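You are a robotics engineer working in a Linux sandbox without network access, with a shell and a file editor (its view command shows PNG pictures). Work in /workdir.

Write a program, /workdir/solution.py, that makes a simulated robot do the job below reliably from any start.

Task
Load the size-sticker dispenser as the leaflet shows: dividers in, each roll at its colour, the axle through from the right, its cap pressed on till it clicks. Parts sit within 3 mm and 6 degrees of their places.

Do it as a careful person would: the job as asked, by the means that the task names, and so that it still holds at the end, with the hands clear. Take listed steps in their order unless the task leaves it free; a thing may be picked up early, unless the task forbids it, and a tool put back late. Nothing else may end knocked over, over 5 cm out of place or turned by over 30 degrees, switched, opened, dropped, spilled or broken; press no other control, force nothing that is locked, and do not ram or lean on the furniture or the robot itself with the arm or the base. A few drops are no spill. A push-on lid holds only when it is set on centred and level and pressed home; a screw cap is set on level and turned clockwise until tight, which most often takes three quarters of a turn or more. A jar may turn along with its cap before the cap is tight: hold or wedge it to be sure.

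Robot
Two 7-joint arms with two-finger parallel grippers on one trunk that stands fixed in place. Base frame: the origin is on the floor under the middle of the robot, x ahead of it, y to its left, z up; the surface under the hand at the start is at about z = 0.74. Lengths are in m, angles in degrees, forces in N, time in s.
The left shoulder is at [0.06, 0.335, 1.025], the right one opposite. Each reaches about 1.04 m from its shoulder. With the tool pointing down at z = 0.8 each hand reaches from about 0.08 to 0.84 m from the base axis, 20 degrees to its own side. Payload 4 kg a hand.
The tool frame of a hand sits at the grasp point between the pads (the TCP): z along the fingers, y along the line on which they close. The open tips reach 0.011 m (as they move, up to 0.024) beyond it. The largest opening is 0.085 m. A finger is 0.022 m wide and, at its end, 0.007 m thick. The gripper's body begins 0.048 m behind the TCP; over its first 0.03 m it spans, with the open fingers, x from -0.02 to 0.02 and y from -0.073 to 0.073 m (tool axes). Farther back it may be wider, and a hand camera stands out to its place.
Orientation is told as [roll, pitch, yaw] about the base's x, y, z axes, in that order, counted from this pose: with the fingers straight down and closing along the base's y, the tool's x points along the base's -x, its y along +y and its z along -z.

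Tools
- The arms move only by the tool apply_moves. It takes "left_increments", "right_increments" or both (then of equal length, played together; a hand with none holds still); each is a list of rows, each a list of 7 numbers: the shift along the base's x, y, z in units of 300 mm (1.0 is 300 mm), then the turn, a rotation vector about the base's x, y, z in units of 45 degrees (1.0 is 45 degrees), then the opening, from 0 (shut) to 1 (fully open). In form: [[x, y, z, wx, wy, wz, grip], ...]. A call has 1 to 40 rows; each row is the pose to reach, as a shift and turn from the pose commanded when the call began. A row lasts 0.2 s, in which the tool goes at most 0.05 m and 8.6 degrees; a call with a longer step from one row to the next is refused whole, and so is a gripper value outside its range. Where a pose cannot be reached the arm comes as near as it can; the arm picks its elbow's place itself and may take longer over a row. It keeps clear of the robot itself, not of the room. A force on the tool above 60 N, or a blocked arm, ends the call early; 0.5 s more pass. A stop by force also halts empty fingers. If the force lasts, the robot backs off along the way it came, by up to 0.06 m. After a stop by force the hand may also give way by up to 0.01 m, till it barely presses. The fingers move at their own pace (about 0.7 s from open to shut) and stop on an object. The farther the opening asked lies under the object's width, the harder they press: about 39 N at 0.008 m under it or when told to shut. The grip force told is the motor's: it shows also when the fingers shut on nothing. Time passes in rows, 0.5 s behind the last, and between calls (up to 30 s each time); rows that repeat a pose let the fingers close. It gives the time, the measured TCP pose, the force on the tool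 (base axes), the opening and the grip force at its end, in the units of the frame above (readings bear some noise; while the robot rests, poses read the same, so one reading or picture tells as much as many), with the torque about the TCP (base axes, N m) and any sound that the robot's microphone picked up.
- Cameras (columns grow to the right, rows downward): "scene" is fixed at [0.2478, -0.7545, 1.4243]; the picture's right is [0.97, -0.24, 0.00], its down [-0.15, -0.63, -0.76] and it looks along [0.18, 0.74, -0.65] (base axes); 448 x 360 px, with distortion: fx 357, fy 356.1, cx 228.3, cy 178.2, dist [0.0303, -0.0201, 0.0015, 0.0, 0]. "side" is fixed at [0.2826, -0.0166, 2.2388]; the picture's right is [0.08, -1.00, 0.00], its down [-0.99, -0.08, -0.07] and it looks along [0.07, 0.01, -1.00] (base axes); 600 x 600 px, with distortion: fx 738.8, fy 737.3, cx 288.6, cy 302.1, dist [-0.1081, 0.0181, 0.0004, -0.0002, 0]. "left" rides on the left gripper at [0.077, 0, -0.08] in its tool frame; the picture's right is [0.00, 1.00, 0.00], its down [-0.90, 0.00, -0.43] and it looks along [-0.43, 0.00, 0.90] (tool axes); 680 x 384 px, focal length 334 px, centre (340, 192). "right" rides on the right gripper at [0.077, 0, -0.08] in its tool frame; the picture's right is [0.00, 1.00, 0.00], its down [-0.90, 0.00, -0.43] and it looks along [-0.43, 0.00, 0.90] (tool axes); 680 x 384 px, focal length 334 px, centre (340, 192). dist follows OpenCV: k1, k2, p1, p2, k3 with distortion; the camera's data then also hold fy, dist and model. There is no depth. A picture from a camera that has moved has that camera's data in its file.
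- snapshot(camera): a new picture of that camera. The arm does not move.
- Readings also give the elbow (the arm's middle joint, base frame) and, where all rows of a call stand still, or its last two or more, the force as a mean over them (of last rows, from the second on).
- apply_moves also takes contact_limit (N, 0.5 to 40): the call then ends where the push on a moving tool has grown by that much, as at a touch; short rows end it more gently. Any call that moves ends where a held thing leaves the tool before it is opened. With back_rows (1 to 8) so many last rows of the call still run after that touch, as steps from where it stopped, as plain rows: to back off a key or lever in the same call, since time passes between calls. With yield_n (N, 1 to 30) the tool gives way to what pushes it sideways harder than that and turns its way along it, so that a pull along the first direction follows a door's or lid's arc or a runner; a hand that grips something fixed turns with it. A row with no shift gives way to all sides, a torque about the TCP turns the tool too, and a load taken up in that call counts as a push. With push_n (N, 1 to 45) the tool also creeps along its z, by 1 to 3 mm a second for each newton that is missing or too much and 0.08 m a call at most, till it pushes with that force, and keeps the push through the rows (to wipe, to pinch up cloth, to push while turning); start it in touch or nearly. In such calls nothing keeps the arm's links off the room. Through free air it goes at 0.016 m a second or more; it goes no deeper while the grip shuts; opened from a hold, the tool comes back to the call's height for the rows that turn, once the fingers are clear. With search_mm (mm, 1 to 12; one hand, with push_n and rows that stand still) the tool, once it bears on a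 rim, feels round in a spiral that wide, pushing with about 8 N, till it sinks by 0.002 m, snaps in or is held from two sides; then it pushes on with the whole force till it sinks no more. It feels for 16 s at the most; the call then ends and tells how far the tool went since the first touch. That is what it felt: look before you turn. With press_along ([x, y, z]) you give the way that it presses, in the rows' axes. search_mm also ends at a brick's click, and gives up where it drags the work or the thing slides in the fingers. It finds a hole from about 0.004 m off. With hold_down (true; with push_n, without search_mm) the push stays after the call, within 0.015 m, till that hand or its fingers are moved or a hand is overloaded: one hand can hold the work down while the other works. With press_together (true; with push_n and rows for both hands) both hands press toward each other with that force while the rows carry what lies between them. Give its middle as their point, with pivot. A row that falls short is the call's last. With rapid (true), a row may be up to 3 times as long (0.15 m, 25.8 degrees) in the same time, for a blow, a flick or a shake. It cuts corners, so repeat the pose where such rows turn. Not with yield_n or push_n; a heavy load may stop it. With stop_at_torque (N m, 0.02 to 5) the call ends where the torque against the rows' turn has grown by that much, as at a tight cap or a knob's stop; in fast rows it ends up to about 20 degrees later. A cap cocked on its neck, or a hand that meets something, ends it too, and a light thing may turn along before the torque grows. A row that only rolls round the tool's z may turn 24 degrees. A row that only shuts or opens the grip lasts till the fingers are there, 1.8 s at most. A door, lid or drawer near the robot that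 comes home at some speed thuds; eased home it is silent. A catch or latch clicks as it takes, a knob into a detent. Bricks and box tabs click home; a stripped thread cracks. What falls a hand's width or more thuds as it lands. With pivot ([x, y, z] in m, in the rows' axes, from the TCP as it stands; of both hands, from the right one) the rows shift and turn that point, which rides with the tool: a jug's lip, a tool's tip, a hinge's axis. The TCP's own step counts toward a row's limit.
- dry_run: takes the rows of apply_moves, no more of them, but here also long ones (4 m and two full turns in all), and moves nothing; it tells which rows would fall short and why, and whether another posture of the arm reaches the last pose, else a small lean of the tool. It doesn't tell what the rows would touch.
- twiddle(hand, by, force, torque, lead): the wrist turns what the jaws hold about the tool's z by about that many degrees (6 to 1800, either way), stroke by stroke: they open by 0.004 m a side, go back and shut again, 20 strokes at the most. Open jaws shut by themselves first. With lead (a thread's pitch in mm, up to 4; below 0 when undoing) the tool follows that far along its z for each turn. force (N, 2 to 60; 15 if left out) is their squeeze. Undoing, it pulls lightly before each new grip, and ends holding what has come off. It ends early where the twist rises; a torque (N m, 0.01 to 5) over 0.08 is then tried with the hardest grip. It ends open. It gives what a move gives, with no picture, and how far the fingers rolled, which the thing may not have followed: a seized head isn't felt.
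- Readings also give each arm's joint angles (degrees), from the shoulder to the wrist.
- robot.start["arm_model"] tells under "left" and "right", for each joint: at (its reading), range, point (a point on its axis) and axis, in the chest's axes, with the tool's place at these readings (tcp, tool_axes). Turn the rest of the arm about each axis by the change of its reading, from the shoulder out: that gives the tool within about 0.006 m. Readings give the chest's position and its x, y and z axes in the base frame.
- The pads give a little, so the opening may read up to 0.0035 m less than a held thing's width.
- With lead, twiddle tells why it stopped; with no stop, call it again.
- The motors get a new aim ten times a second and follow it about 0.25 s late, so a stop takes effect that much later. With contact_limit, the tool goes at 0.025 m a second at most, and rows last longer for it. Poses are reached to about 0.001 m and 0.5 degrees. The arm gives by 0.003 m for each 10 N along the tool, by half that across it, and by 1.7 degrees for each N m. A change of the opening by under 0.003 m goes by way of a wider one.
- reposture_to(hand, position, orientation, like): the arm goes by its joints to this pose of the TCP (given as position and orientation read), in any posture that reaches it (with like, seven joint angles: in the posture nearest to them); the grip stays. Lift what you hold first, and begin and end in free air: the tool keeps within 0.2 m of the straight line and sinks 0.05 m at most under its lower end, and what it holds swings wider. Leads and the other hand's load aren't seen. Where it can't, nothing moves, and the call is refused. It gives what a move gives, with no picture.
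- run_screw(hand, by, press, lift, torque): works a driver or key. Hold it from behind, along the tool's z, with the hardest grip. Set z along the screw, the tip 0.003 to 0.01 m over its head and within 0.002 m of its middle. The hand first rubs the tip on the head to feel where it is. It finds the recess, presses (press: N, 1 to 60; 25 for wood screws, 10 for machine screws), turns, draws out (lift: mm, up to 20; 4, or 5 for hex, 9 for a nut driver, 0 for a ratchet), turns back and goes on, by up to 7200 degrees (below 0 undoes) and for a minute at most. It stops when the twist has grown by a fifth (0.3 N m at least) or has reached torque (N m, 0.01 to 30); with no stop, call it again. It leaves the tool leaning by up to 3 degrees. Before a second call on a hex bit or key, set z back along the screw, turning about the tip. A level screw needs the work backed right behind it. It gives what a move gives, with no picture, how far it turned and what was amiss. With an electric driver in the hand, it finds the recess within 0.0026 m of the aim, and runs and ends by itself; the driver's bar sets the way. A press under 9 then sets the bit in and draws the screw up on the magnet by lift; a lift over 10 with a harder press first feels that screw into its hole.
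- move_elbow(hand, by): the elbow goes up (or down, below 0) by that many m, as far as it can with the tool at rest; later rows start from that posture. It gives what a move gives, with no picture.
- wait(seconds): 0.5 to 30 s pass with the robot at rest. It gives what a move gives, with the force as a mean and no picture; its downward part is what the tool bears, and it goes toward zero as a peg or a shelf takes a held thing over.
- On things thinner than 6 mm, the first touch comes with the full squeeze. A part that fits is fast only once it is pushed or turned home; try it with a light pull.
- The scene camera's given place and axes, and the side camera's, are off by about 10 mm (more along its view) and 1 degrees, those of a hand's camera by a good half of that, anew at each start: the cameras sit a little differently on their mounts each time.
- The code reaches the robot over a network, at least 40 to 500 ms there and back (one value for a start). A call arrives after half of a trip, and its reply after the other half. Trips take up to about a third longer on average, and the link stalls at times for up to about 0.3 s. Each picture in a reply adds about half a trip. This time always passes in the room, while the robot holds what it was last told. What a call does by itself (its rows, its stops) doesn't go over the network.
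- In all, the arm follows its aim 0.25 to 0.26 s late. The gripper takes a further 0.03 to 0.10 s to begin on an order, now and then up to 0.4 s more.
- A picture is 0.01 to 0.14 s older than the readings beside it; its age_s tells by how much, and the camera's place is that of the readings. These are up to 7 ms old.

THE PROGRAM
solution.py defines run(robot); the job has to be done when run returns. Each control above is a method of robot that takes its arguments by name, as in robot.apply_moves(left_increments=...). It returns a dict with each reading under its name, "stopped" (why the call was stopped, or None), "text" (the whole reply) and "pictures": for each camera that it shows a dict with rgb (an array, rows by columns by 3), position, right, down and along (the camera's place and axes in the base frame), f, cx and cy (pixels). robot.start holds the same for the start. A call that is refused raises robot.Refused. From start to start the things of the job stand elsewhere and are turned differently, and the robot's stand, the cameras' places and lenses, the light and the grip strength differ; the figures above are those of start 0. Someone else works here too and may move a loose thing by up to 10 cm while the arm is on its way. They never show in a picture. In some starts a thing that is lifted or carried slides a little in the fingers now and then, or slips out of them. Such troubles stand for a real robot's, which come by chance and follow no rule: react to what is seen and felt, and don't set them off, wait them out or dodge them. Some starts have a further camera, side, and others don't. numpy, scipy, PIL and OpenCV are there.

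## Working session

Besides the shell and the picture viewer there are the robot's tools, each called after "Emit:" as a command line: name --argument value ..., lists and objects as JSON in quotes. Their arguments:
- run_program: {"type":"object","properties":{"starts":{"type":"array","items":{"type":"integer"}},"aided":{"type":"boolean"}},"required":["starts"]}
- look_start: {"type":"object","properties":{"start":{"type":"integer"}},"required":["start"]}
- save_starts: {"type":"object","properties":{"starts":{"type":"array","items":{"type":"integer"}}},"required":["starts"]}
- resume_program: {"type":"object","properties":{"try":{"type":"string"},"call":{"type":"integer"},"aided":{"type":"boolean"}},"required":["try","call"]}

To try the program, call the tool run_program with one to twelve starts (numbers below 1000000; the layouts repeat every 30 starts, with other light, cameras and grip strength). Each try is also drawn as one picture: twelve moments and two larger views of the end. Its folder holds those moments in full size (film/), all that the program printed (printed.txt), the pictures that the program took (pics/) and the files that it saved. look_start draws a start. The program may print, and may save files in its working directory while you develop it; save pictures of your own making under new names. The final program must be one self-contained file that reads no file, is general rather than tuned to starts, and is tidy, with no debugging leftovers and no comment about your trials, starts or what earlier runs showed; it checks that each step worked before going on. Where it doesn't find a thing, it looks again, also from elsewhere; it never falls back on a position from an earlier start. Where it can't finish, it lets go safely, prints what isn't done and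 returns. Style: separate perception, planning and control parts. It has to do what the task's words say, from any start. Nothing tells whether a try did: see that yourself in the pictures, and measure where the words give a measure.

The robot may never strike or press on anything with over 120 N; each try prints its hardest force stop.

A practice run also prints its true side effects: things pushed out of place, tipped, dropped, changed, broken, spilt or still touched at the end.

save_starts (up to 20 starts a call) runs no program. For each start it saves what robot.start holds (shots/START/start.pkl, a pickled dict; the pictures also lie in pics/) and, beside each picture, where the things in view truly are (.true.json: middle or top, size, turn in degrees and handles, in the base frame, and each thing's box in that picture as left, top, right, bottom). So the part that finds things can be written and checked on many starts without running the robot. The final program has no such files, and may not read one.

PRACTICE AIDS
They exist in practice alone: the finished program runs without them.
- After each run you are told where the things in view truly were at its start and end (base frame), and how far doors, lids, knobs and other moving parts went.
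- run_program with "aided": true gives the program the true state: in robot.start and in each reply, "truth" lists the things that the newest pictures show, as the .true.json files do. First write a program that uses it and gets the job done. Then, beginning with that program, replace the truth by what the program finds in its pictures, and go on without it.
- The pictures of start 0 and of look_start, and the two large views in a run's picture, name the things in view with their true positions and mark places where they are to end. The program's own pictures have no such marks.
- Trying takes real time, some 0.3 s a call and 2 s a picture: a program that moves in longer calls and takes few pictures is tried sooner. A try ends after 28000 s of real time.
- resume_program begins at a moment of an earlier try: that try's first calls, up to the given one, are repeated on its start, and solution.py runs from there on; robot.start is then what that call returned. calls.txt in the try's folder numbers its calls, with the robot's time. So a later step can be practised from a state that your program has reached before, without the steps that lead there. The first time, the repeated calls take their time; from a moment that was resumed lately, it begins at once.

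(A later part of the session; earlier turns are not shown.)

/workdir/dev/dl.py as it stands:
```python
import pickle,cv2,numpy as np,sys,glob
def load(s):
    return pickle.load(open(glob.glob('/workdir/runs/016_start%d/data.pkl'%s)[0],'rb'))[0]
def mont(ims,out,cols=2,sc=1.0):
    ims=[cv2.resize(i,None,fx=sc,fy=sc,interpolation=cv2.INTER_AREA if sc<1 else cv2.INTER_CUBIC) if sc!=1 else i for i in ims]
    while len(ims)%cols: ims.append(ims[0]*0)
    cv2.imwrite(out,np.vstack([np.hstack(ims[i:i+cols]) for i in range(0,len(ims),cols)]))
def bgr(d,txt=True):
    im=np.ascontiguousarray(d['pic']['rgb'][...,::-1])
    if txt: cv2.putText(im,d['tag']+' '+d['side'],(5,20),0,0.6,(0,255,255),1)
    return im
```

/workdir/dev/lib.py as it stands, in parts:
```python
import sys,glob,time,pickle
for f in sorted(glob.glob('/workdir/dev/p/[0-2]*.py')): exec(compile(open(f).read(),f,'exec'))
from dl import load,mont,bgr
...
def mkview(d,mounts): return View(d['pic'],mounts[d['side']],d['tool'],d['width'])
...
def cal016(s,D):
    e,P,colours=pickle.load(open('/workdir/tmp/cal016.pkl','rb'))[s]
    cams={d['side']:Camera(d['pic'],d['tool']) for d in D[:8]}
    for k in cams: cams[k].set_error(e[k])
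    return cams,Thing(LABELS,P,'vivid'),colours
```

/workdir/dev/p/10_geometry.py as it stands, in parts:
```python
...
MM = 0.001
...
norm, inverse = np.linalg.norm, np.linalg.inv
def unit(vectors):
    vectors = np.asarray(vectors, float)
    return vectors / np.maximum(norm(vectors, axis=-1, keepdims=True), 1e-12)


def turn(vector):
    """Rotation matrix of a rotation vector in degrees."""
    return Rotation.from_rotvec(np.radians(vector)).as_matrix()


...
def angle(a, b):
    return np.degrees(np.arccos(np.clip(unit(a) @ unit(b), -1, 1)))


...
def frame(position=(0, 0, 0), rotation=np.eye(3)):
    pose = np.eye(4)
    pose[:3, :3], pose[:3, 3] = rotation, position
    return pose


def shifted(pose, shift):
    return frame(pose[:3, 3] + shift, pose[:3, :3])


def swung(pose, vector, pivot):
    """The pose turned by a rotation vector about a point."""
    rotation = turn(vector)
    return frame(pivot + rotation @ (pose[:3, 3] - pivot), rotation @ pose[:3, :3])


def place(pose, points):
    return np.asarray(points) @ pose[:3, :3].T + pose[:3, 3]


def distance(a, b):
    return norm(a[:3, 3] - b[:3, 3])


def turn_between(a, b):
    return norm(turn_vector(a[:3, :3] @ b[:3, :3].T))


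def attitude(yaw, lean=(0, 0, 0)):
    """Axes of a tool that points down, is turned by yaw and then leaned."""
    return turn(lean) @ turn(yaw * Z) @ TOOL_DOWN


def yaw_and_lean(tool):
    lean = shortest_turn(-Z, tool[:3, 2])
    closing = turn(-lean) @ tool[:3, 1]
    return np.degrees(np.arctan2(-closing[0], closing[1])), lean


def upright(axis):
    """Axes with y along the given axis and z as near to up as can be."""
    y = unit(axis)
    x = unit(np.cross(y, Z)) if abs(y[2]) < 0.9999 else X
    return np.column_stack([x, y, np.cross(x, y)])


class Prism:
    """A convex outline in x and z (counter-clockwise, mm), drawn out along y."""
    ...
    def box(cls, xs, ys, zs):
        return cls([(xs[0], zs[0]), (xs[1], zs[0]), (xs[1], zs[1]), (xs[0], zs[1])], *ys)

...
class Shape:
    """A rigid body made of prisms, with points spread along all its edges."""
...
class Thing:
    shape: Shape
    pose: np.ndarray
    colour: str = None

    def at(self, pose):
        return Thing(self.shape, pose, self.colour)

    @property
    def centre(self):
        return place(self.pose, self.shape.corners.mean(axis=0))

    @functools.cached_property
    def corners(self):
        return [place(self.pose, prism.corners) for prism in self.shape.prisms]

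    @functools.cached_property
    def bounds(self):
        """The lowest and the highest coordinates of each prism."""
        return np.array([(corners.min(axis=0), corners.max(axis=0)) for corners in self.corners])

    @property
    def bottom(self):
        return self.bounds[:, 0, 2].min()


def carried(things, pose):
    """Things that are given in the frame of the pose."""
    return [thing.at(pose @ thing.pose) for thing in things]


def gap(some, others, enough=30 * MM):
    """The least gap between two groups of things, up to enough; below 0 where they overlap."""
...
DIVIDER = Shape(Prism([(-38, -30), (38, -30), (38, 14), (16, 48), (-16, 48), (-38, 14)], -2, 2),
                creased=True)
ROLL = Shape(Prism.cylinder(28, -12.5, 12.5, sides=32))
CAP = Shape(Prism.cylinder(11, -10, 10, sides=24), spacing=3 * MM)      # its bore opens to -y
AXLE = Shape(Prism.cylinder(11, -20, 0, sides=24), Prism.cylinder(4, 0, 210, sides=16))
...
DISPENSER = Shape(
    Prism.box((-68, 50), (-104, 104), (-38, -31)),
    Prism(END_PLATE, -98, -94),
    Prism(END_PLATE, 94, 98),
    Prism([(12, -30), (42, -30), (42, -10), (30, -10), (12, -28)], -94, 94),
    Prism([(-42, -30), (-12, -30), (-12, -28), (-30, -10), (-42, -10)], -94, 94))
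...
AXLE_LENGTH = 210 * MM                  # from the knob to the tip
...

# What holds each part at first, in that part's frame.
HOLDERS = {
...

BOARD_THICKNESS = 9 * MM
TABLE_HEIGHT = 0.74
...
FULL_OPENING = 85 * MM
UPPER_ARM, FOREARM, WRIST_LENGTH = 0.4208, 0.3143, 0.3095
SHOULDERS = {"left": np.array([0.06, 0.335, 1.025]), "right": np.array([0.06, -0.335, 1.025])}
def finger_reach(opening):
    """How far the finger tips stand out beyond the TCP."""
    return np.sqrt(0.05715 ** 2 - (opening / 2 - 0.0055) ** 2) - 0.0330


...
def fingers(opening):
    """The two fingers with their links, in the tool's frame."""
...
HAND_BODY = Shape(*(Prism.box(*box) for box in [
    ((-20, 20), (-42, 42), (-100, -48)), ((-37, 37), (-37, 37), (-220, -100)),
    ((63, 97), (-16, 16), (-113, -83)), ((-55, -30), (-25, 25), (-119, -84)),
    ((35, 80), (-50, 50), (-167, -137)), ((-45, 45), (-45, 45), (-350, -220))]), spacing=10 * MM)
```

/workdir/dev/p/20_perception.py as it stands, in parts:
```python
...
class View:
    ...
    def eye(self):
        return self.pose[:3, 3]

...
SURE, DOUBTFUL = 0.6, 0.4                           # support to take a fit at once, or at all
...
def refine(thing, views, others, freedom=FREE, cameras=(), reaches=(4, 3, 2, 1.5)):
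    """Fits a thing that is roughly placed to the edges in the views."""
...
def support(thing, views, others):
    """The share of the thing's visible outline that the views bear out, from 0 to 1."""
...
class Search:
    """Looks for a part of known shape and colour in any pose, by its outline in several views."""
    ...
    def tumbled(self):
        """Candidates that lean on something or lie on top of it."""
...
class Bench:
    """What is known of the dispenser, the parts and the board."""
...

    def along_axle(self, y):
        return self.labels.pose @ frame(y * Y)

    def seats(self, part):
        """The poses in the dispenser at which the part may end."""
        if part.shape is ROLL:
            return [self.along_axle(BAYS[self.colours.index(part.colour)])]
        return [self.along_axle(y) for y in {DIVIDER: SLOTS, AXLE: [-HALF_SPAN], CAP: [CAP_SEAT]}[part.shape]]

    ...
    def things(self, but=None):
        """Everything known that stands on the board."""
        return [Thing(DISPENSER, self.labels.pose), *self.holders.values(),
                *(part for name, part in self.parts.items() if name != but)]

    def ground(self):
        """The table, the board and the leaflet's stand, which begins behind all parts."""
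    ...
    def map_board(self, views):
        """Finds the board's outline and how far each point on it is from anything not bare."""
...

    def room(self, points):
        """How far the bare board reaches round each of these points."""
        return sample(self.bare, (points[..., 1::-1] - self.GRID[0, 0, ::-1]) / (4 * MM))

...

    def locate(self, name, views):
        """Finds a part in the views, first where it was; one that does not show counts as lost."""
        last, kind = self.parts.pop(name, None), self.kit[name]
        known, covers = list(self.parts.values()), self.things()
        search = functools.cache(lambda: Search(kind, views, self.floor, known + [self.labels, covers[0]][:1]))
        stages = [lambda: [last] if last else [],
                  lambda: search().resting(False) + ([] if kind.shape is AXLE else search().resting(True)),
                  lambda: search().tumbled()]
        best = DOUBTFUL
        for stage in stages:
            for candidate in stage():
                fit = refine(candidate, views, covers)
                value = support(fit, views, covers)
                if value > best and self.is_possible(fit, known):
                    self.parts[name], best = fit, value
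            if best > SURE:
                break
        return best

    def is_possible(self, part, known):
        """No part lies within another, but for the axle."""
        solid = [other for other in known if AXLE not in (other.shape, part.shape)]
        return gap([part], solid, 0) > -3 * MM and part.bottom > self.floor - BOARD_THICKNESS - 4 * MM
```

View /workdir/tmp/a.png

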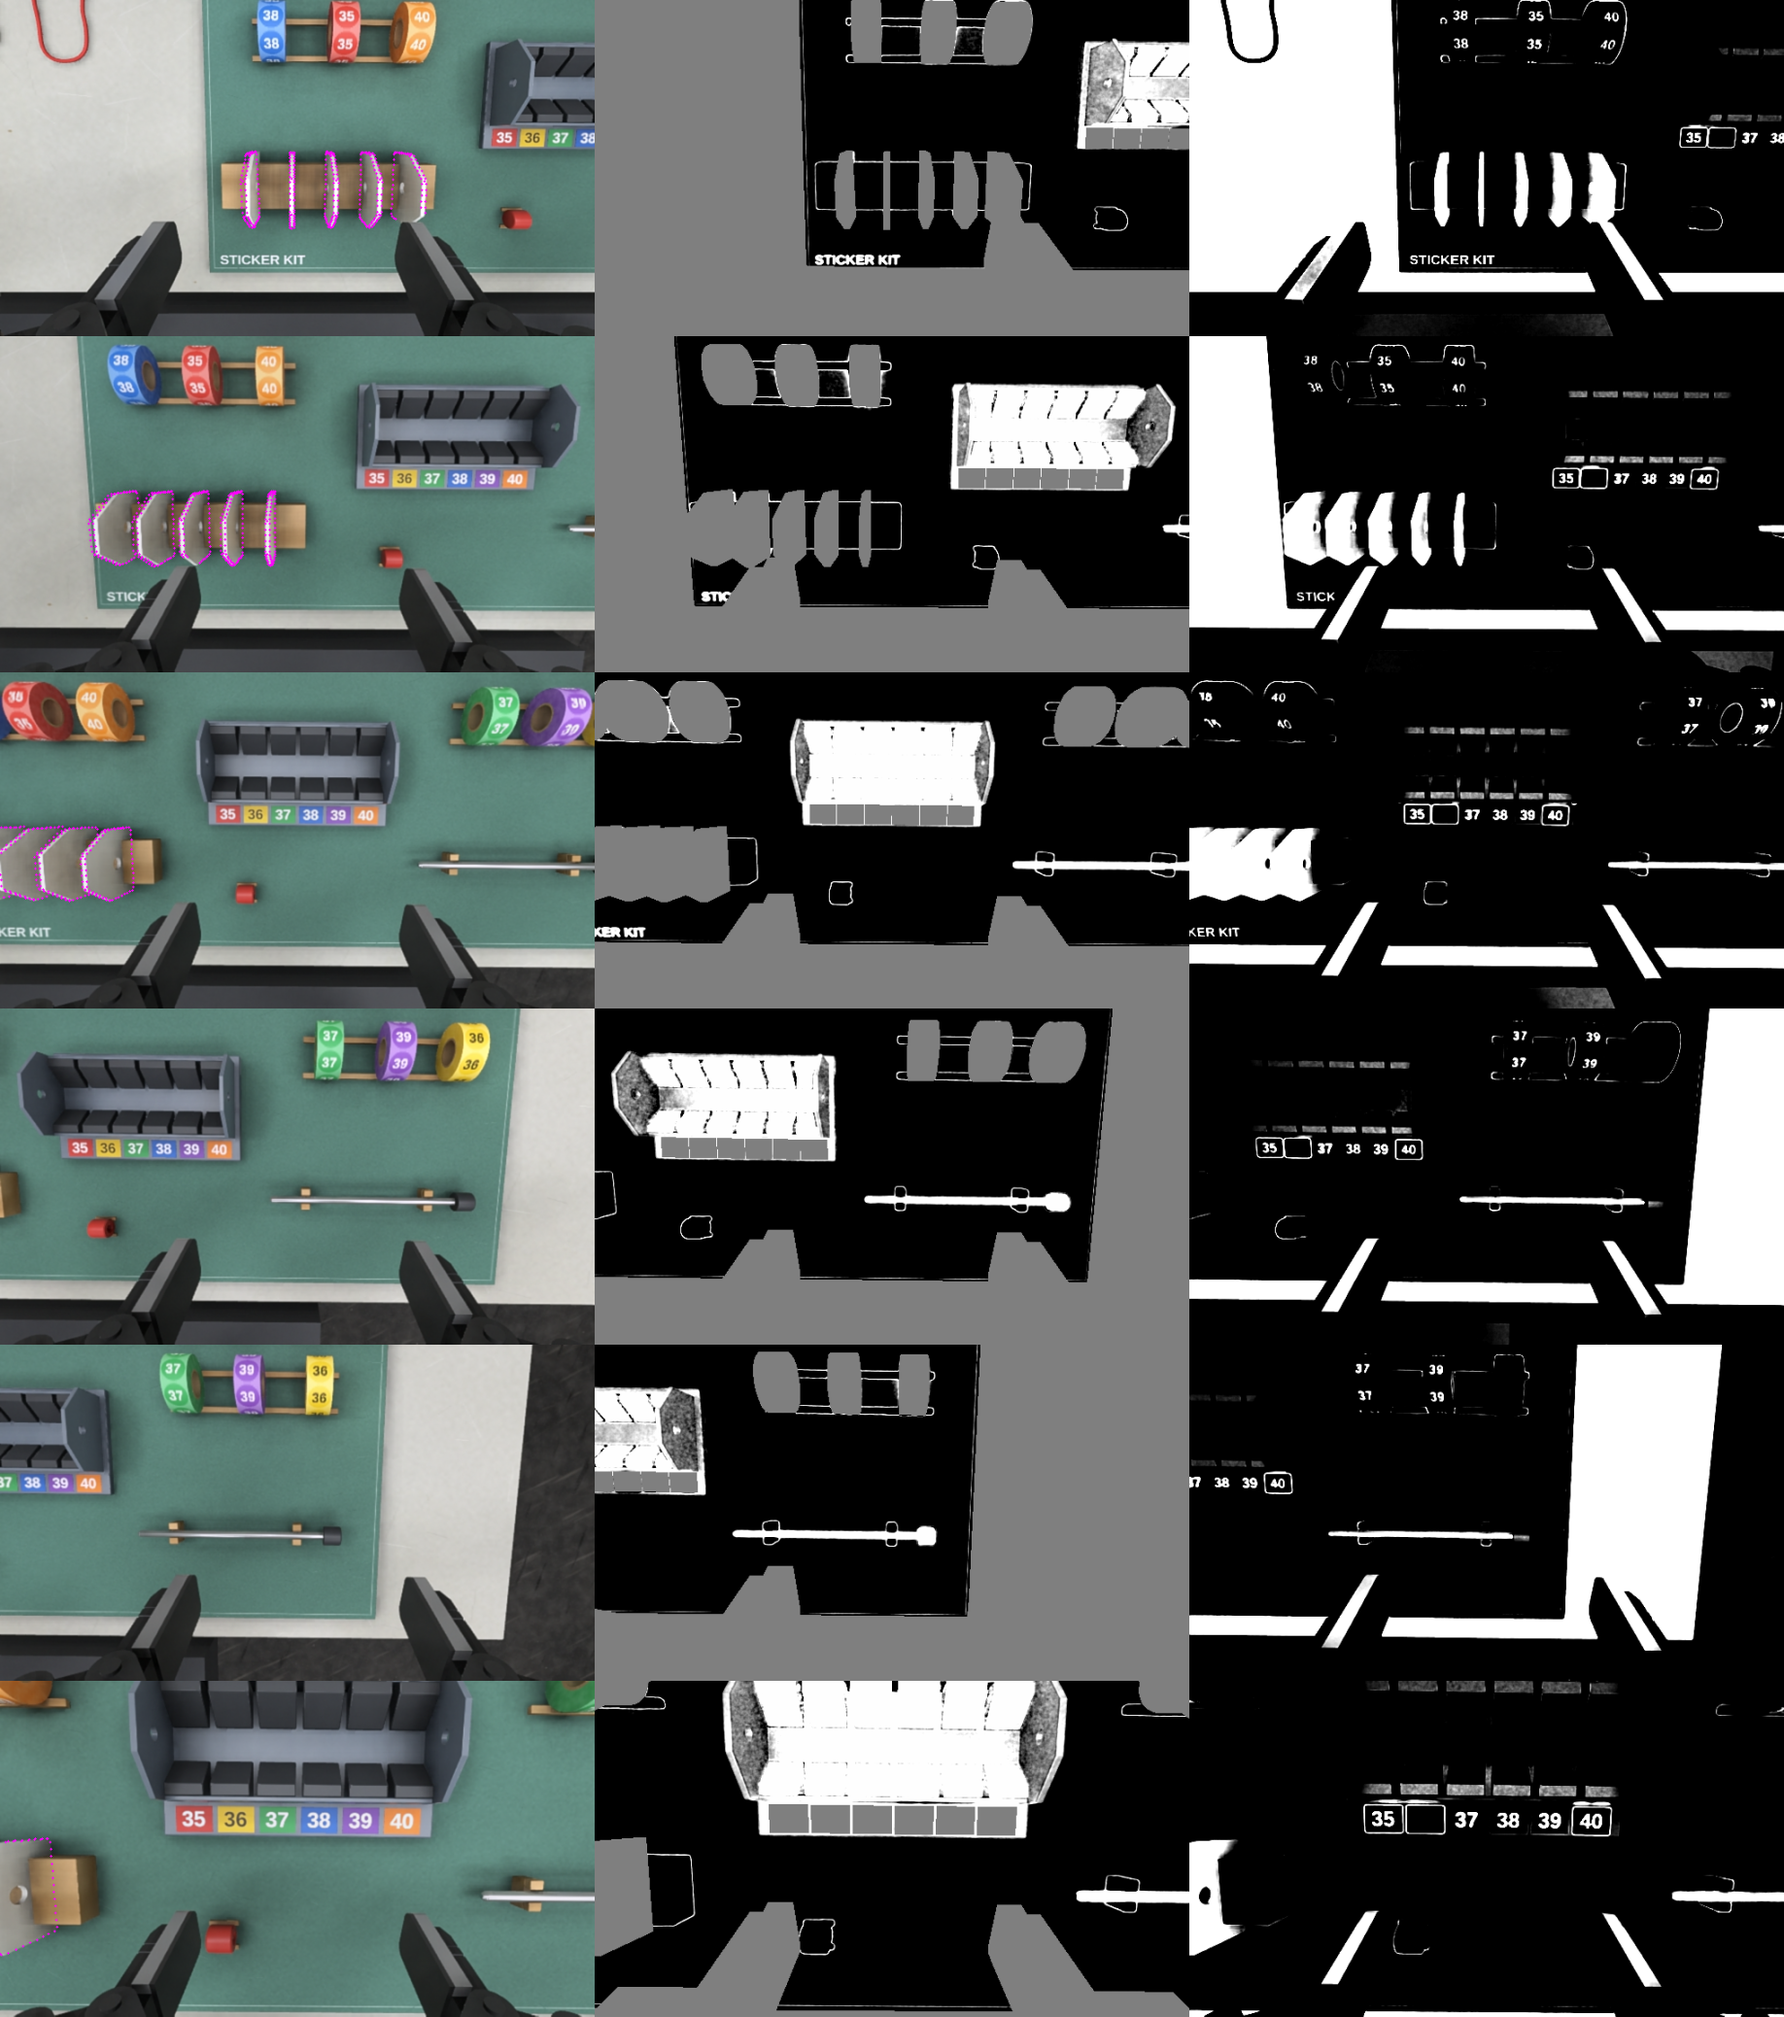

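```bash
cd /workdir/dev && python3 - <<'EOF'
p='p/10_geometry.py'; s=open(p).read()
a=s.index('# What holds each part at first'); b=s.index('BOARD_THICKNESS')
s=s[:a]+'''# What holds each part at first, in a frame on the board below the part's.
HOLDERS = {
    DIVIDER: Shape(Prism.box((-25, 25), (-39, 39), (0, 20))),
    ROLL: Shape(*(Prism.box(xs, (-35, 35), (0, 7)) for xs in ((-22, -16), (16, 22)))),
    AXLE: Shape(*(Prism.box((-11, 11), ys, (0, 20)) for ys in ((22, 38), (162, 178)))),
    CAP: Shape(Prism.box((-12, 12), (-11, 11), (0, 3)))}

'''+s[b:]
s=s.rstrip()+'''


def hand_parts(opening):
    return [Thing(fingers(round(opening, 3)), np.eye(4)), Thing(HAND_BODY, np.eye(4))]

'''
open(p,'w').write(s)

p='p/20_perception.py'; s=open(p).read()
a=s.index('    def locate(self, name, views):'); b=s.index('    def is_possible')
s=s[:a]+'''    def locate(self, name, views):
        """Finds a part in the views, first where it was; one that does not show counts as lost."""
        last, kind = self.parts.pop(name, None), self.kit[name]
        known, covers = list(self.parts.values()), self.things()
        alike = self.dispenser if kind.shape is AXLE else self.labels
        search = functools.cache(lambda: Search(kind, views, self.floor, known + [alike]))
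        stages = [lambda: [last] if last else [],
                  lambda: [kind.at(seat) for seat in self.seats(kind)],
                  lambda: search().resting(False) + ([] if kind.shape is AXLE else search().resting(True)),
                  lambda: search().tumbled()]
        best = DOUBTFUL
        for stage in stages:
            for candidate in stage():
                fit = refine(candidate, views, covers)
                value = support(fit, views, covers)
                if value > best and self.is_possible(fit, known):
                    self.parts[name], best = fit, value
            if best > SURE:
                break
        return best

    def note_holder(self, name):
        """Takes it that the part lies in its holder."""
        pose = self.parts[name].pose
        below = frame([*pose[:2, 3], self.floor], upright(pose[:3, 1] * (1, 1, 0)))
        self.holders[name] = Thing(HOLDERS[self.kit[name].shape], below)

'''+s[b:]
s=s.replace('''        return [Thing(DISPENSER, self.labels.pose), *self.holders.values(),''','''        return [self.dispenser, *self.holders.values(),''')
s=s.replace('''    def along_axle(self, y):''','''    @property
    def dispenser(self):
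        return Thing(DISPENSER, self.labels.pose)

    def along_axle(self, y):''')
open(p,'w').write(s)
EOF
cat > p/30_planning.py <<'EOF'
# ----------------------------------------------------------------------------------------
# Planning
# ----------------------------------------------------------------------------------------

def posture(side, tool):
    """Joint angles for a tool pose, with the elbow right over the line from shoulder to wrist."""
    reach = tool[:3, 3] - WRIST_LENGTH * tool[:3, 2] - SHOULDERS[side]
    heading = np.arctan2(reach[1], reach[0])
    cosine = (reach @ reach - UPPER_ARM ** 2 - FOREARM ** 2) / (2 * UPPER_ARM * FOREARM)
    bend = np.arccos(np.clip(cosine, -1, 1))
    pitch = (np.arccos(unit(reach)[2])
             - np.arctan2(FOREARM * np.sin(bend), UPPER_ARM + FOREARM * np.cos(bend)))
    forearm = Rotation.from_euler("ZY", [heading, pitch + bend]).as_matrix()
    wrist = forearm.T @ tool[:3, :3] * (-1, -1, 1)
    mirror = 1 if side == "left" else -1
    return np.degrees([-mirror * heading, pitch, 0, bend, mirror * np.arctan2(wrist[1, 2], wrist[0, 2]),
                       np.arccos(np.clip(wrist[2, 2], -1, 1)),
                       mirror * np.arctan2(wrist[2, 1], -wrist[2, 0])])


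def strain(side, tool):
    """Near 0 for an easy posture, and 1 or more where the arm should not go."""
    low = np.array([-110, -40, -90, 18, -100, 15, -160])
    high = np.array([110, 110, 90, 140, 100, 112, 160])
    return float((((2 * posture(side, tool) - low - high) / (high - low)) ** 2).max())


def lean_of(tool):
    return angle(tool[:3, 2], -Z)


def between(side, start, end, step, turn_step=8.0):
    """Tool poses after start up to end; the tool turns the way round that its last joint can."""
    (yaw, lean), (end_yaw, end_lean) = yaw_and_lean(start), yaw_and_lean(end)
    change = posture(side, end) - posture(side, start)
    expected = (change[0] + change[6]) * (1 if side == "right" else -1)
    turned = end_yaw - yaw + 360 * np.round((expected - end_yaw + yaw) / 360)
    count = int(max(distance(start, end) / step, (abs(turned) + norm(end_lean - lean)) / turn_step)) + 1
    return [frame(start[:3, 3] + share * (end[:3, 3] - start[:3, 3]),
                  attitude(yaw + share * turned, lean + share * (end_lean - lean)))
            for share in np.arange(1, count + 1) / count]


def route(side, load, start, end, obstacles, margin=12 * MM):
    """Tool poses up from start, across no higher than the load needs, and down to end; or None."""
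    poses = [start] + between(side, start, end, 15 * MM, turn_step=5)
    levels = min(start[2, 3], end[2, 3]) + np.arange(0, 0.3, 0.012)

    def at_level(pose, level):
        return shifted(pose, (level - pose[2, 3]) * Z)

    heights = [next((level for level in levels
                     if gap(carried(load, at_level(pose, level)), obstacles, margin) >= margin), None)
               for pose in poses]
    if None in heights:
        return None
    heights[0], heights[-1] = max(heights[0], start[2, 3]), max(heights[-1], end[2, 3])
    heights = np.minimum(np.maximum.accumulate(heights), np.maximum.accumulate(heights[::-1])[::-1])
    heights = np.maximum(np.r_[heights[0], heights[:-1]], np.r_[heights[1:], heights[-1]]).clip(heights)
    path = [at_level(pose, level) for pose, level in zip(poses, heights)]
    if max(strain(side, pose) for pose in path) > max(1.2, strain(side, start) + 0.1):
        return None
    bends = np.flatnonzero(np.r_[True, abs(np.diff(heights, 2)) > 1e-6, True])
    return [path[i] for i in bends] + [end]


def viewpoint(side, target, offset, yaw, swing, obstacles):
    """A tool pose at that offset from the target, swung about it as the arm's reach demands."""
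    wanted = swung(frame(target + offset, attitude(yaw)), swing * Y, target)
    outward = unit(np.cross(Z, target - SHOULDERS[side]))
    changes = itertools.product((0, 0.03, 0.06, 0.09), range(-45, 46, 5))
    for rise, lean in sorted(changes, key=lambda change: 300 * change[0] + abs(change[1])):
        tool = swung(shifted(wanted, -rise * wanted[:3, 2]), lean * outward, target)
        if strain(side, tool) < 0.95 and gap(carried(hand_parts(FULL_OPENING), tool), obstacles) > 15 * MM:
            return tool
    return None


@dataclass(frozen=True, eq=False)
class Grasp:
    tool: np.ndarray                    # in the part's frame
    width: float
    openings: tuple                     # to approach with, the widest that fits first
    cost: float


def grasps(spot, closing, width, openings, depths, leans, cost=0.0):
    """Grasps whose finger tips reach so far beyond the spot (all in mm), from either side."""
    found = []
    for (rank, depth), lean, flip in itertools.product(enumerate(depths), leans, (0, 180)):
        axes = attitude(flip + (90 if closing is X else 0), lean * closing)
        tcp = np.array(spot) * MM + axes[:, 2] * (depth * MM - finger_reach(width * MM))
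        found.append(Grasp(frame(tcp, axes), width * MM, tuple(np.array(openings) * MM), cost + 0.4 * rank))
    return found


ALL_ROUND, HALF_ROUND = range(-180, 180, 15), range(-90, 91, 15)
GRASPS = {
    DIVIDER: (grasps((0, 0, 4), Y, 4, (22, 12), (-12, -22), ALL_ROUND)
              + grasps((0, 0, 0), X, 76, (85,), (11,), ALL_ROUND, cost=1)),
    ROLL: (grasps((0, 0, 0), X, 56, (77, 65), (18, 9), HALF_ROUND)
           + grasps((0, 0, 0), Y, 25, (45, 33), (4, -10), (0,), cost=1)),
    CAP: (grasps((0, 3, 0), X, 22, (46, 30), (7, 3), HALF_ROUND)
          + grasps((0, 0, 0), Y, 20, (40, 28), (7, 2), (0,), cost=1)),
    AXLE: (grasps((0, -12, 0), X, 22, (50, 30), (13, 6), (0,))
           + grasps((0, 70, 0), X, 8, (30, 16), (6,), (0,), cost=1))}

# How a part can rest on the board, in groups from the most useful to the least.
AS_SEATED, TIPPED = [np.eye(3)], [turn(90 * X), turn(-90 * X)]
RESTS = {DIVIDER: [AS_SEATED, [turn(90 * Y), turn(-90 * Y)] + TIPPED, [turn(180 * Y)]],
         ROLL: [AS_SEATED, TIPPED], CAP: [AS_SEATED, TIPPED], AXLE: [AS_SEATED]}

# From a part's seat to where it is brought before it goes in, in the dispenser's frame.
WAY_IN = {DIVIDER: 50 * MM * Z, ROLL: 92 * MM * Z, AXLE: -(AXLE_LENGTH + 18 * MM) * Y, CAP: 35 * MM * Y}
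FITTING_SIDES = {DIVIDER: ("right", "left"), ROLL: ("right", "left"), AXLE: ("right",), CAP: ("left",)}
MOST_LEAN = 62
APPROACH = 60 * MM


def same_poses(part):
    """Poses that differ from the part's only by its symmetry."""
    if part.shape is DIVIDER:
        return [part.pose, part.pose @ frame(rotation=turn(180 * Z))]
    level = frame(part.pose[:3, 3], upright(part.pose[:3, 1]))
    return [level @ frame(rotation=turn(roll * Y)) for roll in ALL_ROUND]


def backed(tool, length):
    return shifted(tool, -length * tool[:3, 2])


def release_opening(width):
    return min(width + 10 * MM, FULL_OPENING)


def has_room(tool, opening, obstacles, margin=0.5 * MM):
    """Whether the hand can come to this pose along its fingers, or leave it that way."""
    return all(gap(carried(hand_parts(opening), backed(tool, length)), obstacles, margin) >= margin
               for length in np.array([0, 0.1, 0.25, 0.5, 1]) * APPROACH)


@dataclass(frozen=True, eq=False)
class Pick:
    side: str
    tool: np.ndarray
    width: float
    opening: float
    held: Thing                         # in the tool's frame
    cost: float


class Planner:
    """Works out how to take one part from where it lies to its seat, or a step nearer to it."""

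    def __init__(self, bench, name, failed=()):
        self.bench, self.part, self.failed = bench, bench.parts.get(name), failed
        self.obstacles = bench.ground() + bench.things(but=name)

    def picks(self, sides):
        """The grasps that have room and are within reach, the best first; sides gives their costs."""
        part, options = self.part, []
        level = self.bench.level_at(part.centre)
        for pose, grasp in itertools.product(same_poses(part), GRASPS[part.shape]):
            tool = pose @ grasp.tool
            if lean_of(tool) < MOST_LEAN:
                tips = Thing(fingers(round(grasp.width, 3)), tool).bottom
                tool = shifted(tool, max(0, level + 0.7 * MM - tips) * Z)
                cost = grasp.cost + lean_of(tool) / 30
                cost += sum(distance(tool, other) < 10 * MM and turn_between(tool, other) < 20
                            for other in self.failed)
                options += [(cost + extra + effort, side, tool, pose, grasp) for side, extra in sides.items()
                            if (effort := max(strain(side, backed(tool, back)) for back in (0, APPROACH))) < 1]
        for cost, side, tool, pose, grasp in sorted(options, key=lambda option: option[0]):
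            if gap(carried(hand_parts(grasp.width), tool), self.obstacles, MM) > 0.3 * MM:
                for opening in grasp.openings:
                    if has_room(tool, opening, self.obstacles + [part]):
                        yield Pick(side, tool, grasp.width, opening, part.at(inverse(tool) @ pose), cost)
                        break

    def has_route(self, pick, end):
        load = hand_parts(pick.width) + [pick.held]
        return strain(pick.side, end) < 1 and route(pick.side, load, pick.tool, end, self.obstacles) is not None

    def to_seat(self, pick, seat):
        """The part's pose in the seat and how far above it the fingers must let go, or None."""
        shape = pick.held.shape
        if pick.side not in FITTING_SIDES[shape]:
            return None
        way_in = seat[:3, :3] @ WAY_IN[shape]
        upright_only = shape in (AXLE, CAP)
        goals = [seat] + ([] if upright_only else [seat @ frame(rotation=turn(180 * Z))])
        for goal in sorted(goals, key=lambda goal: turn_between(goal, pick.tool @ pick.held.pose)):
            tool = goal @ inverse(pick.held.pose)
            if lean_of(tool) > (5 if upright_only else 35) or strain(pick.side, tool) > 1:
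                continue
            for drop in np.array((0, 3, 6, 8.5) if shape is ROLL else (0,)) * MM:
                if all(has_room(shifted(tool, drop * Z), opening, self.obstacles)
                       for opening in (pick.width, release_opening(pick.width))):
                    if self.has_route(pick, shifted(tool, way_in)):
                        return goal, drop
                    break
        return None

    def to_board(self, pick, rests):
        """A pose in which to set the part down on the bare board, or None."""
        held, bench = pick.held, self.bench
        spots = bench.GRID[::4, ::4][bench.bare[::4, ::4] > 25 * MM]
        yaws = np.arange(-180, 180, 30)
        for rest in rests:
            if angle(rest @ held.pose[2, :3], -Z) > MOST_LEAN:
                continue
            resting = held.at(frame(rotation=rest))
            lying = shifted(resting.pose, -resting.centre * (1, 1, 0) - resting.bottom * Z)
            options = []
            for yaw in yaws:
                turned = frame(bench.floor * Z, turn(yaw * Z)) @ lying
                footprint = place(turned, held.shape.points[::3])[:, :2]
                room = bench.room(spots[:, None] + footprint).min(axis=1)
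                costs = (norm(spots - pick.tool[:2, 3], axis=1) + norm(spots - bench.labels.pose[:2, 3], axis=1)
                         - 8 * room.clip(0, 40 * MM) + turn_between(turned, pick.tool @ held.pose) / 1500)
                options += [(cost, shifted(turned, [*spot, 0]))
                            for cost, spot in zip(costs[room > 12 * MM], spots[room > 12 * MM])]
            for _, goal in sorted(options, key=lambda option: option[0])[:400]:
                tool = goal @ inverse(held.pose)
                handy = min(strain(side, frame(tool[:3, 3], attitude(180))) for side in FITTING_SIDES[held.shape])
                if (max(handy, strain(pick.side, tool), strain(pick.side, backed(tool, APPROACH))) < 0.9
                        and gap([held.at(goal)], bench.things(), 15 * MM) >= 15 * MM
                        and has_room(tool, release_opening(pick.width), self.obstacles, margin=0.1 * MM)
                        and self.has_route(pick, tool)):
                    return goal
        return None

    def plan(self, seat, sides):
        """A pick, the part's next pose and the drop into its seat, which is None on the board."""
        picks = []
        for pick in self.picks(sides):
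            picks.append(pick)
            if fitting := self.to_seat(pick, seat):
                return pick, *fitting
        for rests, pick in itertools.product(RESTS[self.part.shape], picks):
            if (goal := self.to_board(pick, rests)) is not None:
                return pick, goal, None
        return None


EOF
python3 - <<'EOF'
p='/workdir/dev/p/20_perception.py'; s=open(p).read()
s=s.replace('''    def room(self, points):''','''    def level_at(self, point):
        """The height of the board or, beside it, of the table."""
        beside = self.board.shape.prisms[0].heights(place(inverse(self.board.pose), [*point[:2], self.floor]))
        return self.floor - BOARD_THICKNESS * (beside.max() > 10 * MM)

    def room(self, points):''')
open(p,'w').write(s)
EOF
sed -i "s#p/\[0-2\]\*.py#p/[0-3]*.py#" lib.py
cat > t_p.py <<'EOF'
from lib import *
def synth(B,stage=0):
    D=load(72); cams,L,colours=cal016(72,D); B0=D[0]['B']
    b=Bench(L,colours); b.map_board([mkview(d,cams) for d in D if d['tag']=='survey'])
    d=B-B0; b.labels=L.at(frame(B+[.05,0,.038])); b.floor=B[2]; b.board=Thing(Shape(Prism.box((-170,170),(-420,420),(-9,0)),spacing=1),frame(B))
    b.bare=np.roll(b.bare,np.round(d[:2]/0.004).astype(int),axis=(0,1))
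    for k in range(5): b.parts['divider %d'%(k+1)]=b.kit['divider 1'].at(frame(B+[-0.06,0.2+0.04*k,0.03]))
    for c,y in dict(red=.27,yellow=-.34,green=-.2,blue=.34,purple=-.27,orange=.2).items(): b.parts[c+' roll']=b.kit[c+' roll'].at(frame(B+[0.1,y,0.028]))
    b.parts['axle']=b.kit['axle'].at(frame(B+[-0.06,-0.35,0.018])); b.parts['cap']=b.kit['cap'].at(frame(B+[-0.1,0.06,0.011]))
    for n in b.kit: b.note_holder(n)
    return b
def show(r,B):
    if r is None: return 'NONE'
    p,goal,drop=r; put=goal@inverse(p.held.pose)
    return '%s w%.0f o%.0f yaw %.0f lean %.0f cost %.2f -> %s yaw %.0f lean %.0f drop %s strain %.2f %.2f'%(p.side,p.width/MM,p.opening/MM,yaw_and_lean(p.tool)[0],lean_of(p.tool),p.cost,((goal[:3,3]-B)/MM).round(),yaw_and_lean(put)[0],lean_of(put),drop,strain(p.side,p.tool),strain(p.side,put))
order=['divider %d'%(k+1) for k in range(5)]+[c+' roll' for c in 'red yellow green blue purple orange'.split()]+['axle','cap']
if __name__=='__main__':
  for B in ([.39,-.06,.749],[.49,-.26,.749],[.49,-.11,.749],[.39,-.26,.749]):
    B=np.array(B); b=synth(B); side='right'; print(B)
    for k,n in enumerate(order):
        seat=b.seats(b.kit[n])[k if k<5 else 0]; t=time.time()
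        r=Planner(b,n).plan(seat,{s:0.3*(s!=side) for s in SHOULDERS}); print('  ',n,show(r,B),'%.1fs'%(time.time()-t))
        b.parts[n]=b.kit[n].at(seat)
        if r: side=r[0].side
EOF
python3 t_p.py
```

```text
[ 0.39 -0.06  0.75]
   divider 1 right w4 o22 yaw 180 lean 0 cost 0.30 -> [ 50. -64.  38.] yaw 180 lean 0 drop 0.0 strain 0.30 0.23 0.3s
   divider 2 right w4 o22 yaw 180 lean 0 cost 0.32 -> [ 50. -32.  38.] yaw 180 lean 0 drop 0.0 strain 0.32 0.20 0.2s
   divider 3 right w4 o22 yaw 180 lean 0 cost 0.34 -> [50.  0. 38.] yaw 180 lean 0 drop 0.0 strain 0.34 0.16 0.2s
   divider 4 right w4 o22 yaw 180 lean 0 cost 0.36 -> [50. 32. 38.] yaw 180 lean 0 drop 0.0 strain 0.36 0.13 0.2s
   divider 5 right w4 o22 yaw -0 lean 0 cost 0.62 -> [50. 64. 38.] yaw -0 lean 0 drop 0.0 strain 0.50 0.75 0.3s
   red roll right w56 o77 yaw -90 lean 0 cost 0.99 -> [50. 80. 38.] yaw -90 lean 0 drop 0.0 strain 0.47 0.15 0.5s
   yellow roll right w56 o77 yaw 90 lean 0 cost 0.77 -> [50. 48. 38.] yaw 90 lean 0 drop 0.0 strain 0.37 0.66 0.7s
   green roll right w56 o77 yaw -90 lean 0 cost 0.76 -> [50. 16. 38.] yaw -90 lean 0 drop 0.0 strain 0.36 0.22 0.5s
   blue roll left w56 o77 yaw 90 lean 0 cost 1.07 -> [ 50. -16.  38.] yaw 90 lean 0 drop 0.0 strain 0.37 0.18 0.5s
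   purple roll right w56 o77 yaw 90 lean 0 cost 1.08 -> [ 50. -48.  38.] yaw 90 lean 0 drop 0.0 strain 0.38 0.57 0.3s
   orange roll right w56 o77 yaw -90 lean 0 cost 0.59 -> [ 50. -80.  38.] yaw -90 lean 0 drop 0.0 strain 0.19 0.35 0.4s
   axle right w22 o50 yaw 90 lean 0 cost 1.36 -> [ 50. -98.  38.] yaw 90 lean 0 drop 0.0 strain 0.96 0.50 0.1s
   cap left w22 o46 yaw 90 lean 0 cost 0.81 -> [ 50. 108.  38.] yaw 90 lean 0 drop 0.0 strain 0.51 0.21 0.2s
[ 0.49 -0.26  0.75]
   divider 1 right w4 o22 yaw 180 lean 0 cost 0.20 -> [ 50. -64.  38.] yaw 180 lean 0 drop 0.0 strain 0.20 0.14 0.2s
   divider 2 right w4 o22 yaw 180 lean 0 cost 0.15 -> [ 50. -32.  38.] yaw 180 lean 0 drop 0.0 strain 0.15 0.14 0.2s
   divider 3 right w4 o22 yaw 180 lean 0 cost 0.16 -> [50.  0. 38.] yaw 180 lean 0 drop 0.0 strain 0.16 0.13 0.2s
   divider 4 right w4 o22 yaw 180 lean 0 cost 0.18 -> [50. 32. 38.] yaw 180 lean 0 drop 0.0 strain 0.18 0.12 0.2s
   divider 5 right w4 o22 yaw 180 lean 0 cost 0.20 -> [50. 64. 38.] yaw 180 lean 0 drop 0.0 strain 0.20 0.11 0.2s
   red roll right w56 o77 yaw -90 lean 0 cost 0.53 -> [50. 80. 38.] yaw -90 lean 0 drop 0.0 strain 0.13 0.20 0.4s
   yellow roll right w56 o77 yaw 90 lean 0 cost 0.56 -> [50. 48. 38.] yaw 90 lean 0 drop 0.0 strain 0.16 0.43 0.7s
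   green roll right w56 o77 yaw 90 lean 0 cost 0.63 -> [50. 16. 38.] yaw 90 lean 0 drop 0.0 strain 0.23 0.40 0.5s
   blue roll right w56 o77 yaw -90 lean 0 cost 0.76 -> [ 50. -16.  38.] yaw -90 lean 0 drop 0.0 strain 0.29 0.27 0.6s
   purple roll right w56 o77 yaw 90 lean 0 cost 0.59 -> [ 50. -48.  38.] yaw 90 lean 0 drop 0.0 strain 0.19 0.34 0.4s
   orange roll right w56 o77 yaw -90 lean 0 cost 0.55 -> [ 50. -80.  38.] yaw -90 lean 0 drop 0.0 strain 0.15 0.32 0.5s
   axle right w22 o50 yaw 90 lean 0 cost 0.30 -> [ 50. -98.  38.] yaw 90 lean 0 drop 0.0 strain 0.30 0.29 0.1s
   cap left w22 o46 yaw 90 lean 0 cost 0.58 -> [ 50. 108.  38.] yaw 90 lean 0 drop 0.0 strain 0.28 0.37 0.2s
[ 0.49 -0.11  0.75]
   divider 1 right w4 o22 yaw 180 lean 0 cost 0.20 -> [ 50. -64.  38.] yaw 180 lean 0 drop 0.0 strain 0.20 0.10 0.2s
   divider 2 right w4 o22 yaw 180 lean 0 cost 0.22 -> [ 50. -32.  38.] yaw 180 lean 0 drop 0.0 strain 0.22 0.08 0.2s
   divider 3 right w4 o22 yaw 180 lean 0 cost 0.24 -> [50.  0. 38.] yaw 180 lean 0 drop 0.0 strain 0.24 0.07 0.3s
   divider 4 right w4 o22 yaw 180 lean 0 cost 0.30 -> [50. 32. 38.] yaw 180 lean 0 drop 0.0 strain 0.26 0.07 0.3s
   divider 5 right w4 o22 yaw -0 lean 0 cost 0.66 -> [50. 64. 38.] yaw -0 lean 0 drop 0.0 strain 0.58 0.87 0.2s
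   red roll left w56 o77 yaw 90 lean 0 cost 0.90 -> [50. 80. 38.] yaw 90 lean 0 drop 0.0 strain 0.20 0.11 0.4s
   yellow roll right w56 o77 yaw 90 lean 0 cost 0.94 -> [50. 48. 38.] yaw 90 lean 0 drop 0.0 strain 0.24 0.56 0.7s
   green roll right w56 o77 yaw -90 lean 0 cost 0.70 -> [50. 16. 38.] yaw -90 lean 0 drop 0.0 strain 0.30 0.16 0.5s
   blue roll left w56 o77 yaw 90 lean 0 cost 0.94 -> [ 50. -16.  38.] yaw 90 lean 0 drop 0.0 strain 0.24 0.24 0.5s
   purple roll right w56 o77 yaw 90 lean 0 cost 0.98 -> [ 50. -48.  38.] yaw 90 lean 0 drop 0.0 strain 0.28 0.47 0.4s
   orange roll right w56 o77 yaw -90 lean 0 cost 0.81 -> [ 50. -80.  38.] yaw -90 lean 0 drop 0.0 strain 0.33 0.21 0.6s
   axle right w22 o50 yaw 90 lean 0 cost 0.54 -> [ 50. -98.  38.] yaw 90 lean 0 drop 0.0 strain 0.54 0.42 0.1s
   cap left w22 o46 yaw 90 lean 0 cost 0.51 -> [ 50. 108.  38.] yaw 90 lean 0 drop 0.0 strain 0.21 0.12 0.3s
[ 0.39 -0.26  0.75]
   divider 1 right w4 o22 yaw 180 lean 0 cost 0.37 -> [ 50. -64.  38.] yaw 180 lean 0 drop 0.0 strain 0.37 0.38 0.2s
   divider 2 right w4 o22 yaw 180 lean 0 cost 0.30 -> [ 50. -32.  38.] yaw 180 lean 0 drop 0.0 strain 0.30 0.37 0.2s
   divider 3 right w4 o22 yaw 180 lean 0 cost 0.23 -> [50.  0. 38.] yaw 180 lean 0 drop 0.0 strain 0.23 0.36 0.3s
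   divider 4 right w4 o22 yaw 180 lean 0 cost 0.26 -> [50. 32. 38.] yaw 180 lean 0 drop 0.0 strain 0.26 0.33 0.2s
   divider 5 right w4 o22 yaw 180 lean 0 cost 0.28 -> [50. 64. 38.] yaw 180 lean 0 drop 0.0 strain 0.28 0.30 0.2s
   red roll right w56 o77 yaw -90 lean 0 cost 0.52 -> [50. 80. 38.] yaw -90 lean 0 drop 0.0 strain 0.12 0.40 0.4s
   yellow roll right w56 o77 yaw 90 lean 0 cost 0.58 -> [50. 48. 38.] yaw 90 lean 0 drop 0.0 strain 0.18 0.46 0.6s
   green roll right w56 o77 yaw 90 lean 0 cost 0.73 -> [50. 16. 38.] yaw 90 lean 0 drop 0.0 strain 0.33 0.46 0.5s
   blue roll right w56 o77 yaw -90 lean 0 cost 0.56 -> [ 50. -16.  38.] yaw -90 lean 0 drop 0.0 strain 0.16 0.48 0.6s
   purple roll right w56 o77 yaw 90 lean 0 cost 0.66 -> [ 50. -48.  38.] yaw 90 lean 0 drop 0.0 strain 0.26 0.49 0.4s
   orange roll right w56 o77 yaw -90 lean 0 cost 0.57 -> [ 50. -80.  38.] yaw -90 lean 0 drop 0.0 strain 0.17 0.49 0.6s
   axle right w22 o50 yaw 90 lean 0 cost 0.54 -> [ 50. -98.  38.] yaw 90 lean 0 drop 0.0 strain 0.54 0.48 0.1s
   cap left w22 o46 yaw 90 lean 0 cost 0.67 -> [ 50. 108.  38.] yaw 90 lean 0 drop 0.0 strain 0.37 0.22 0.2s
```

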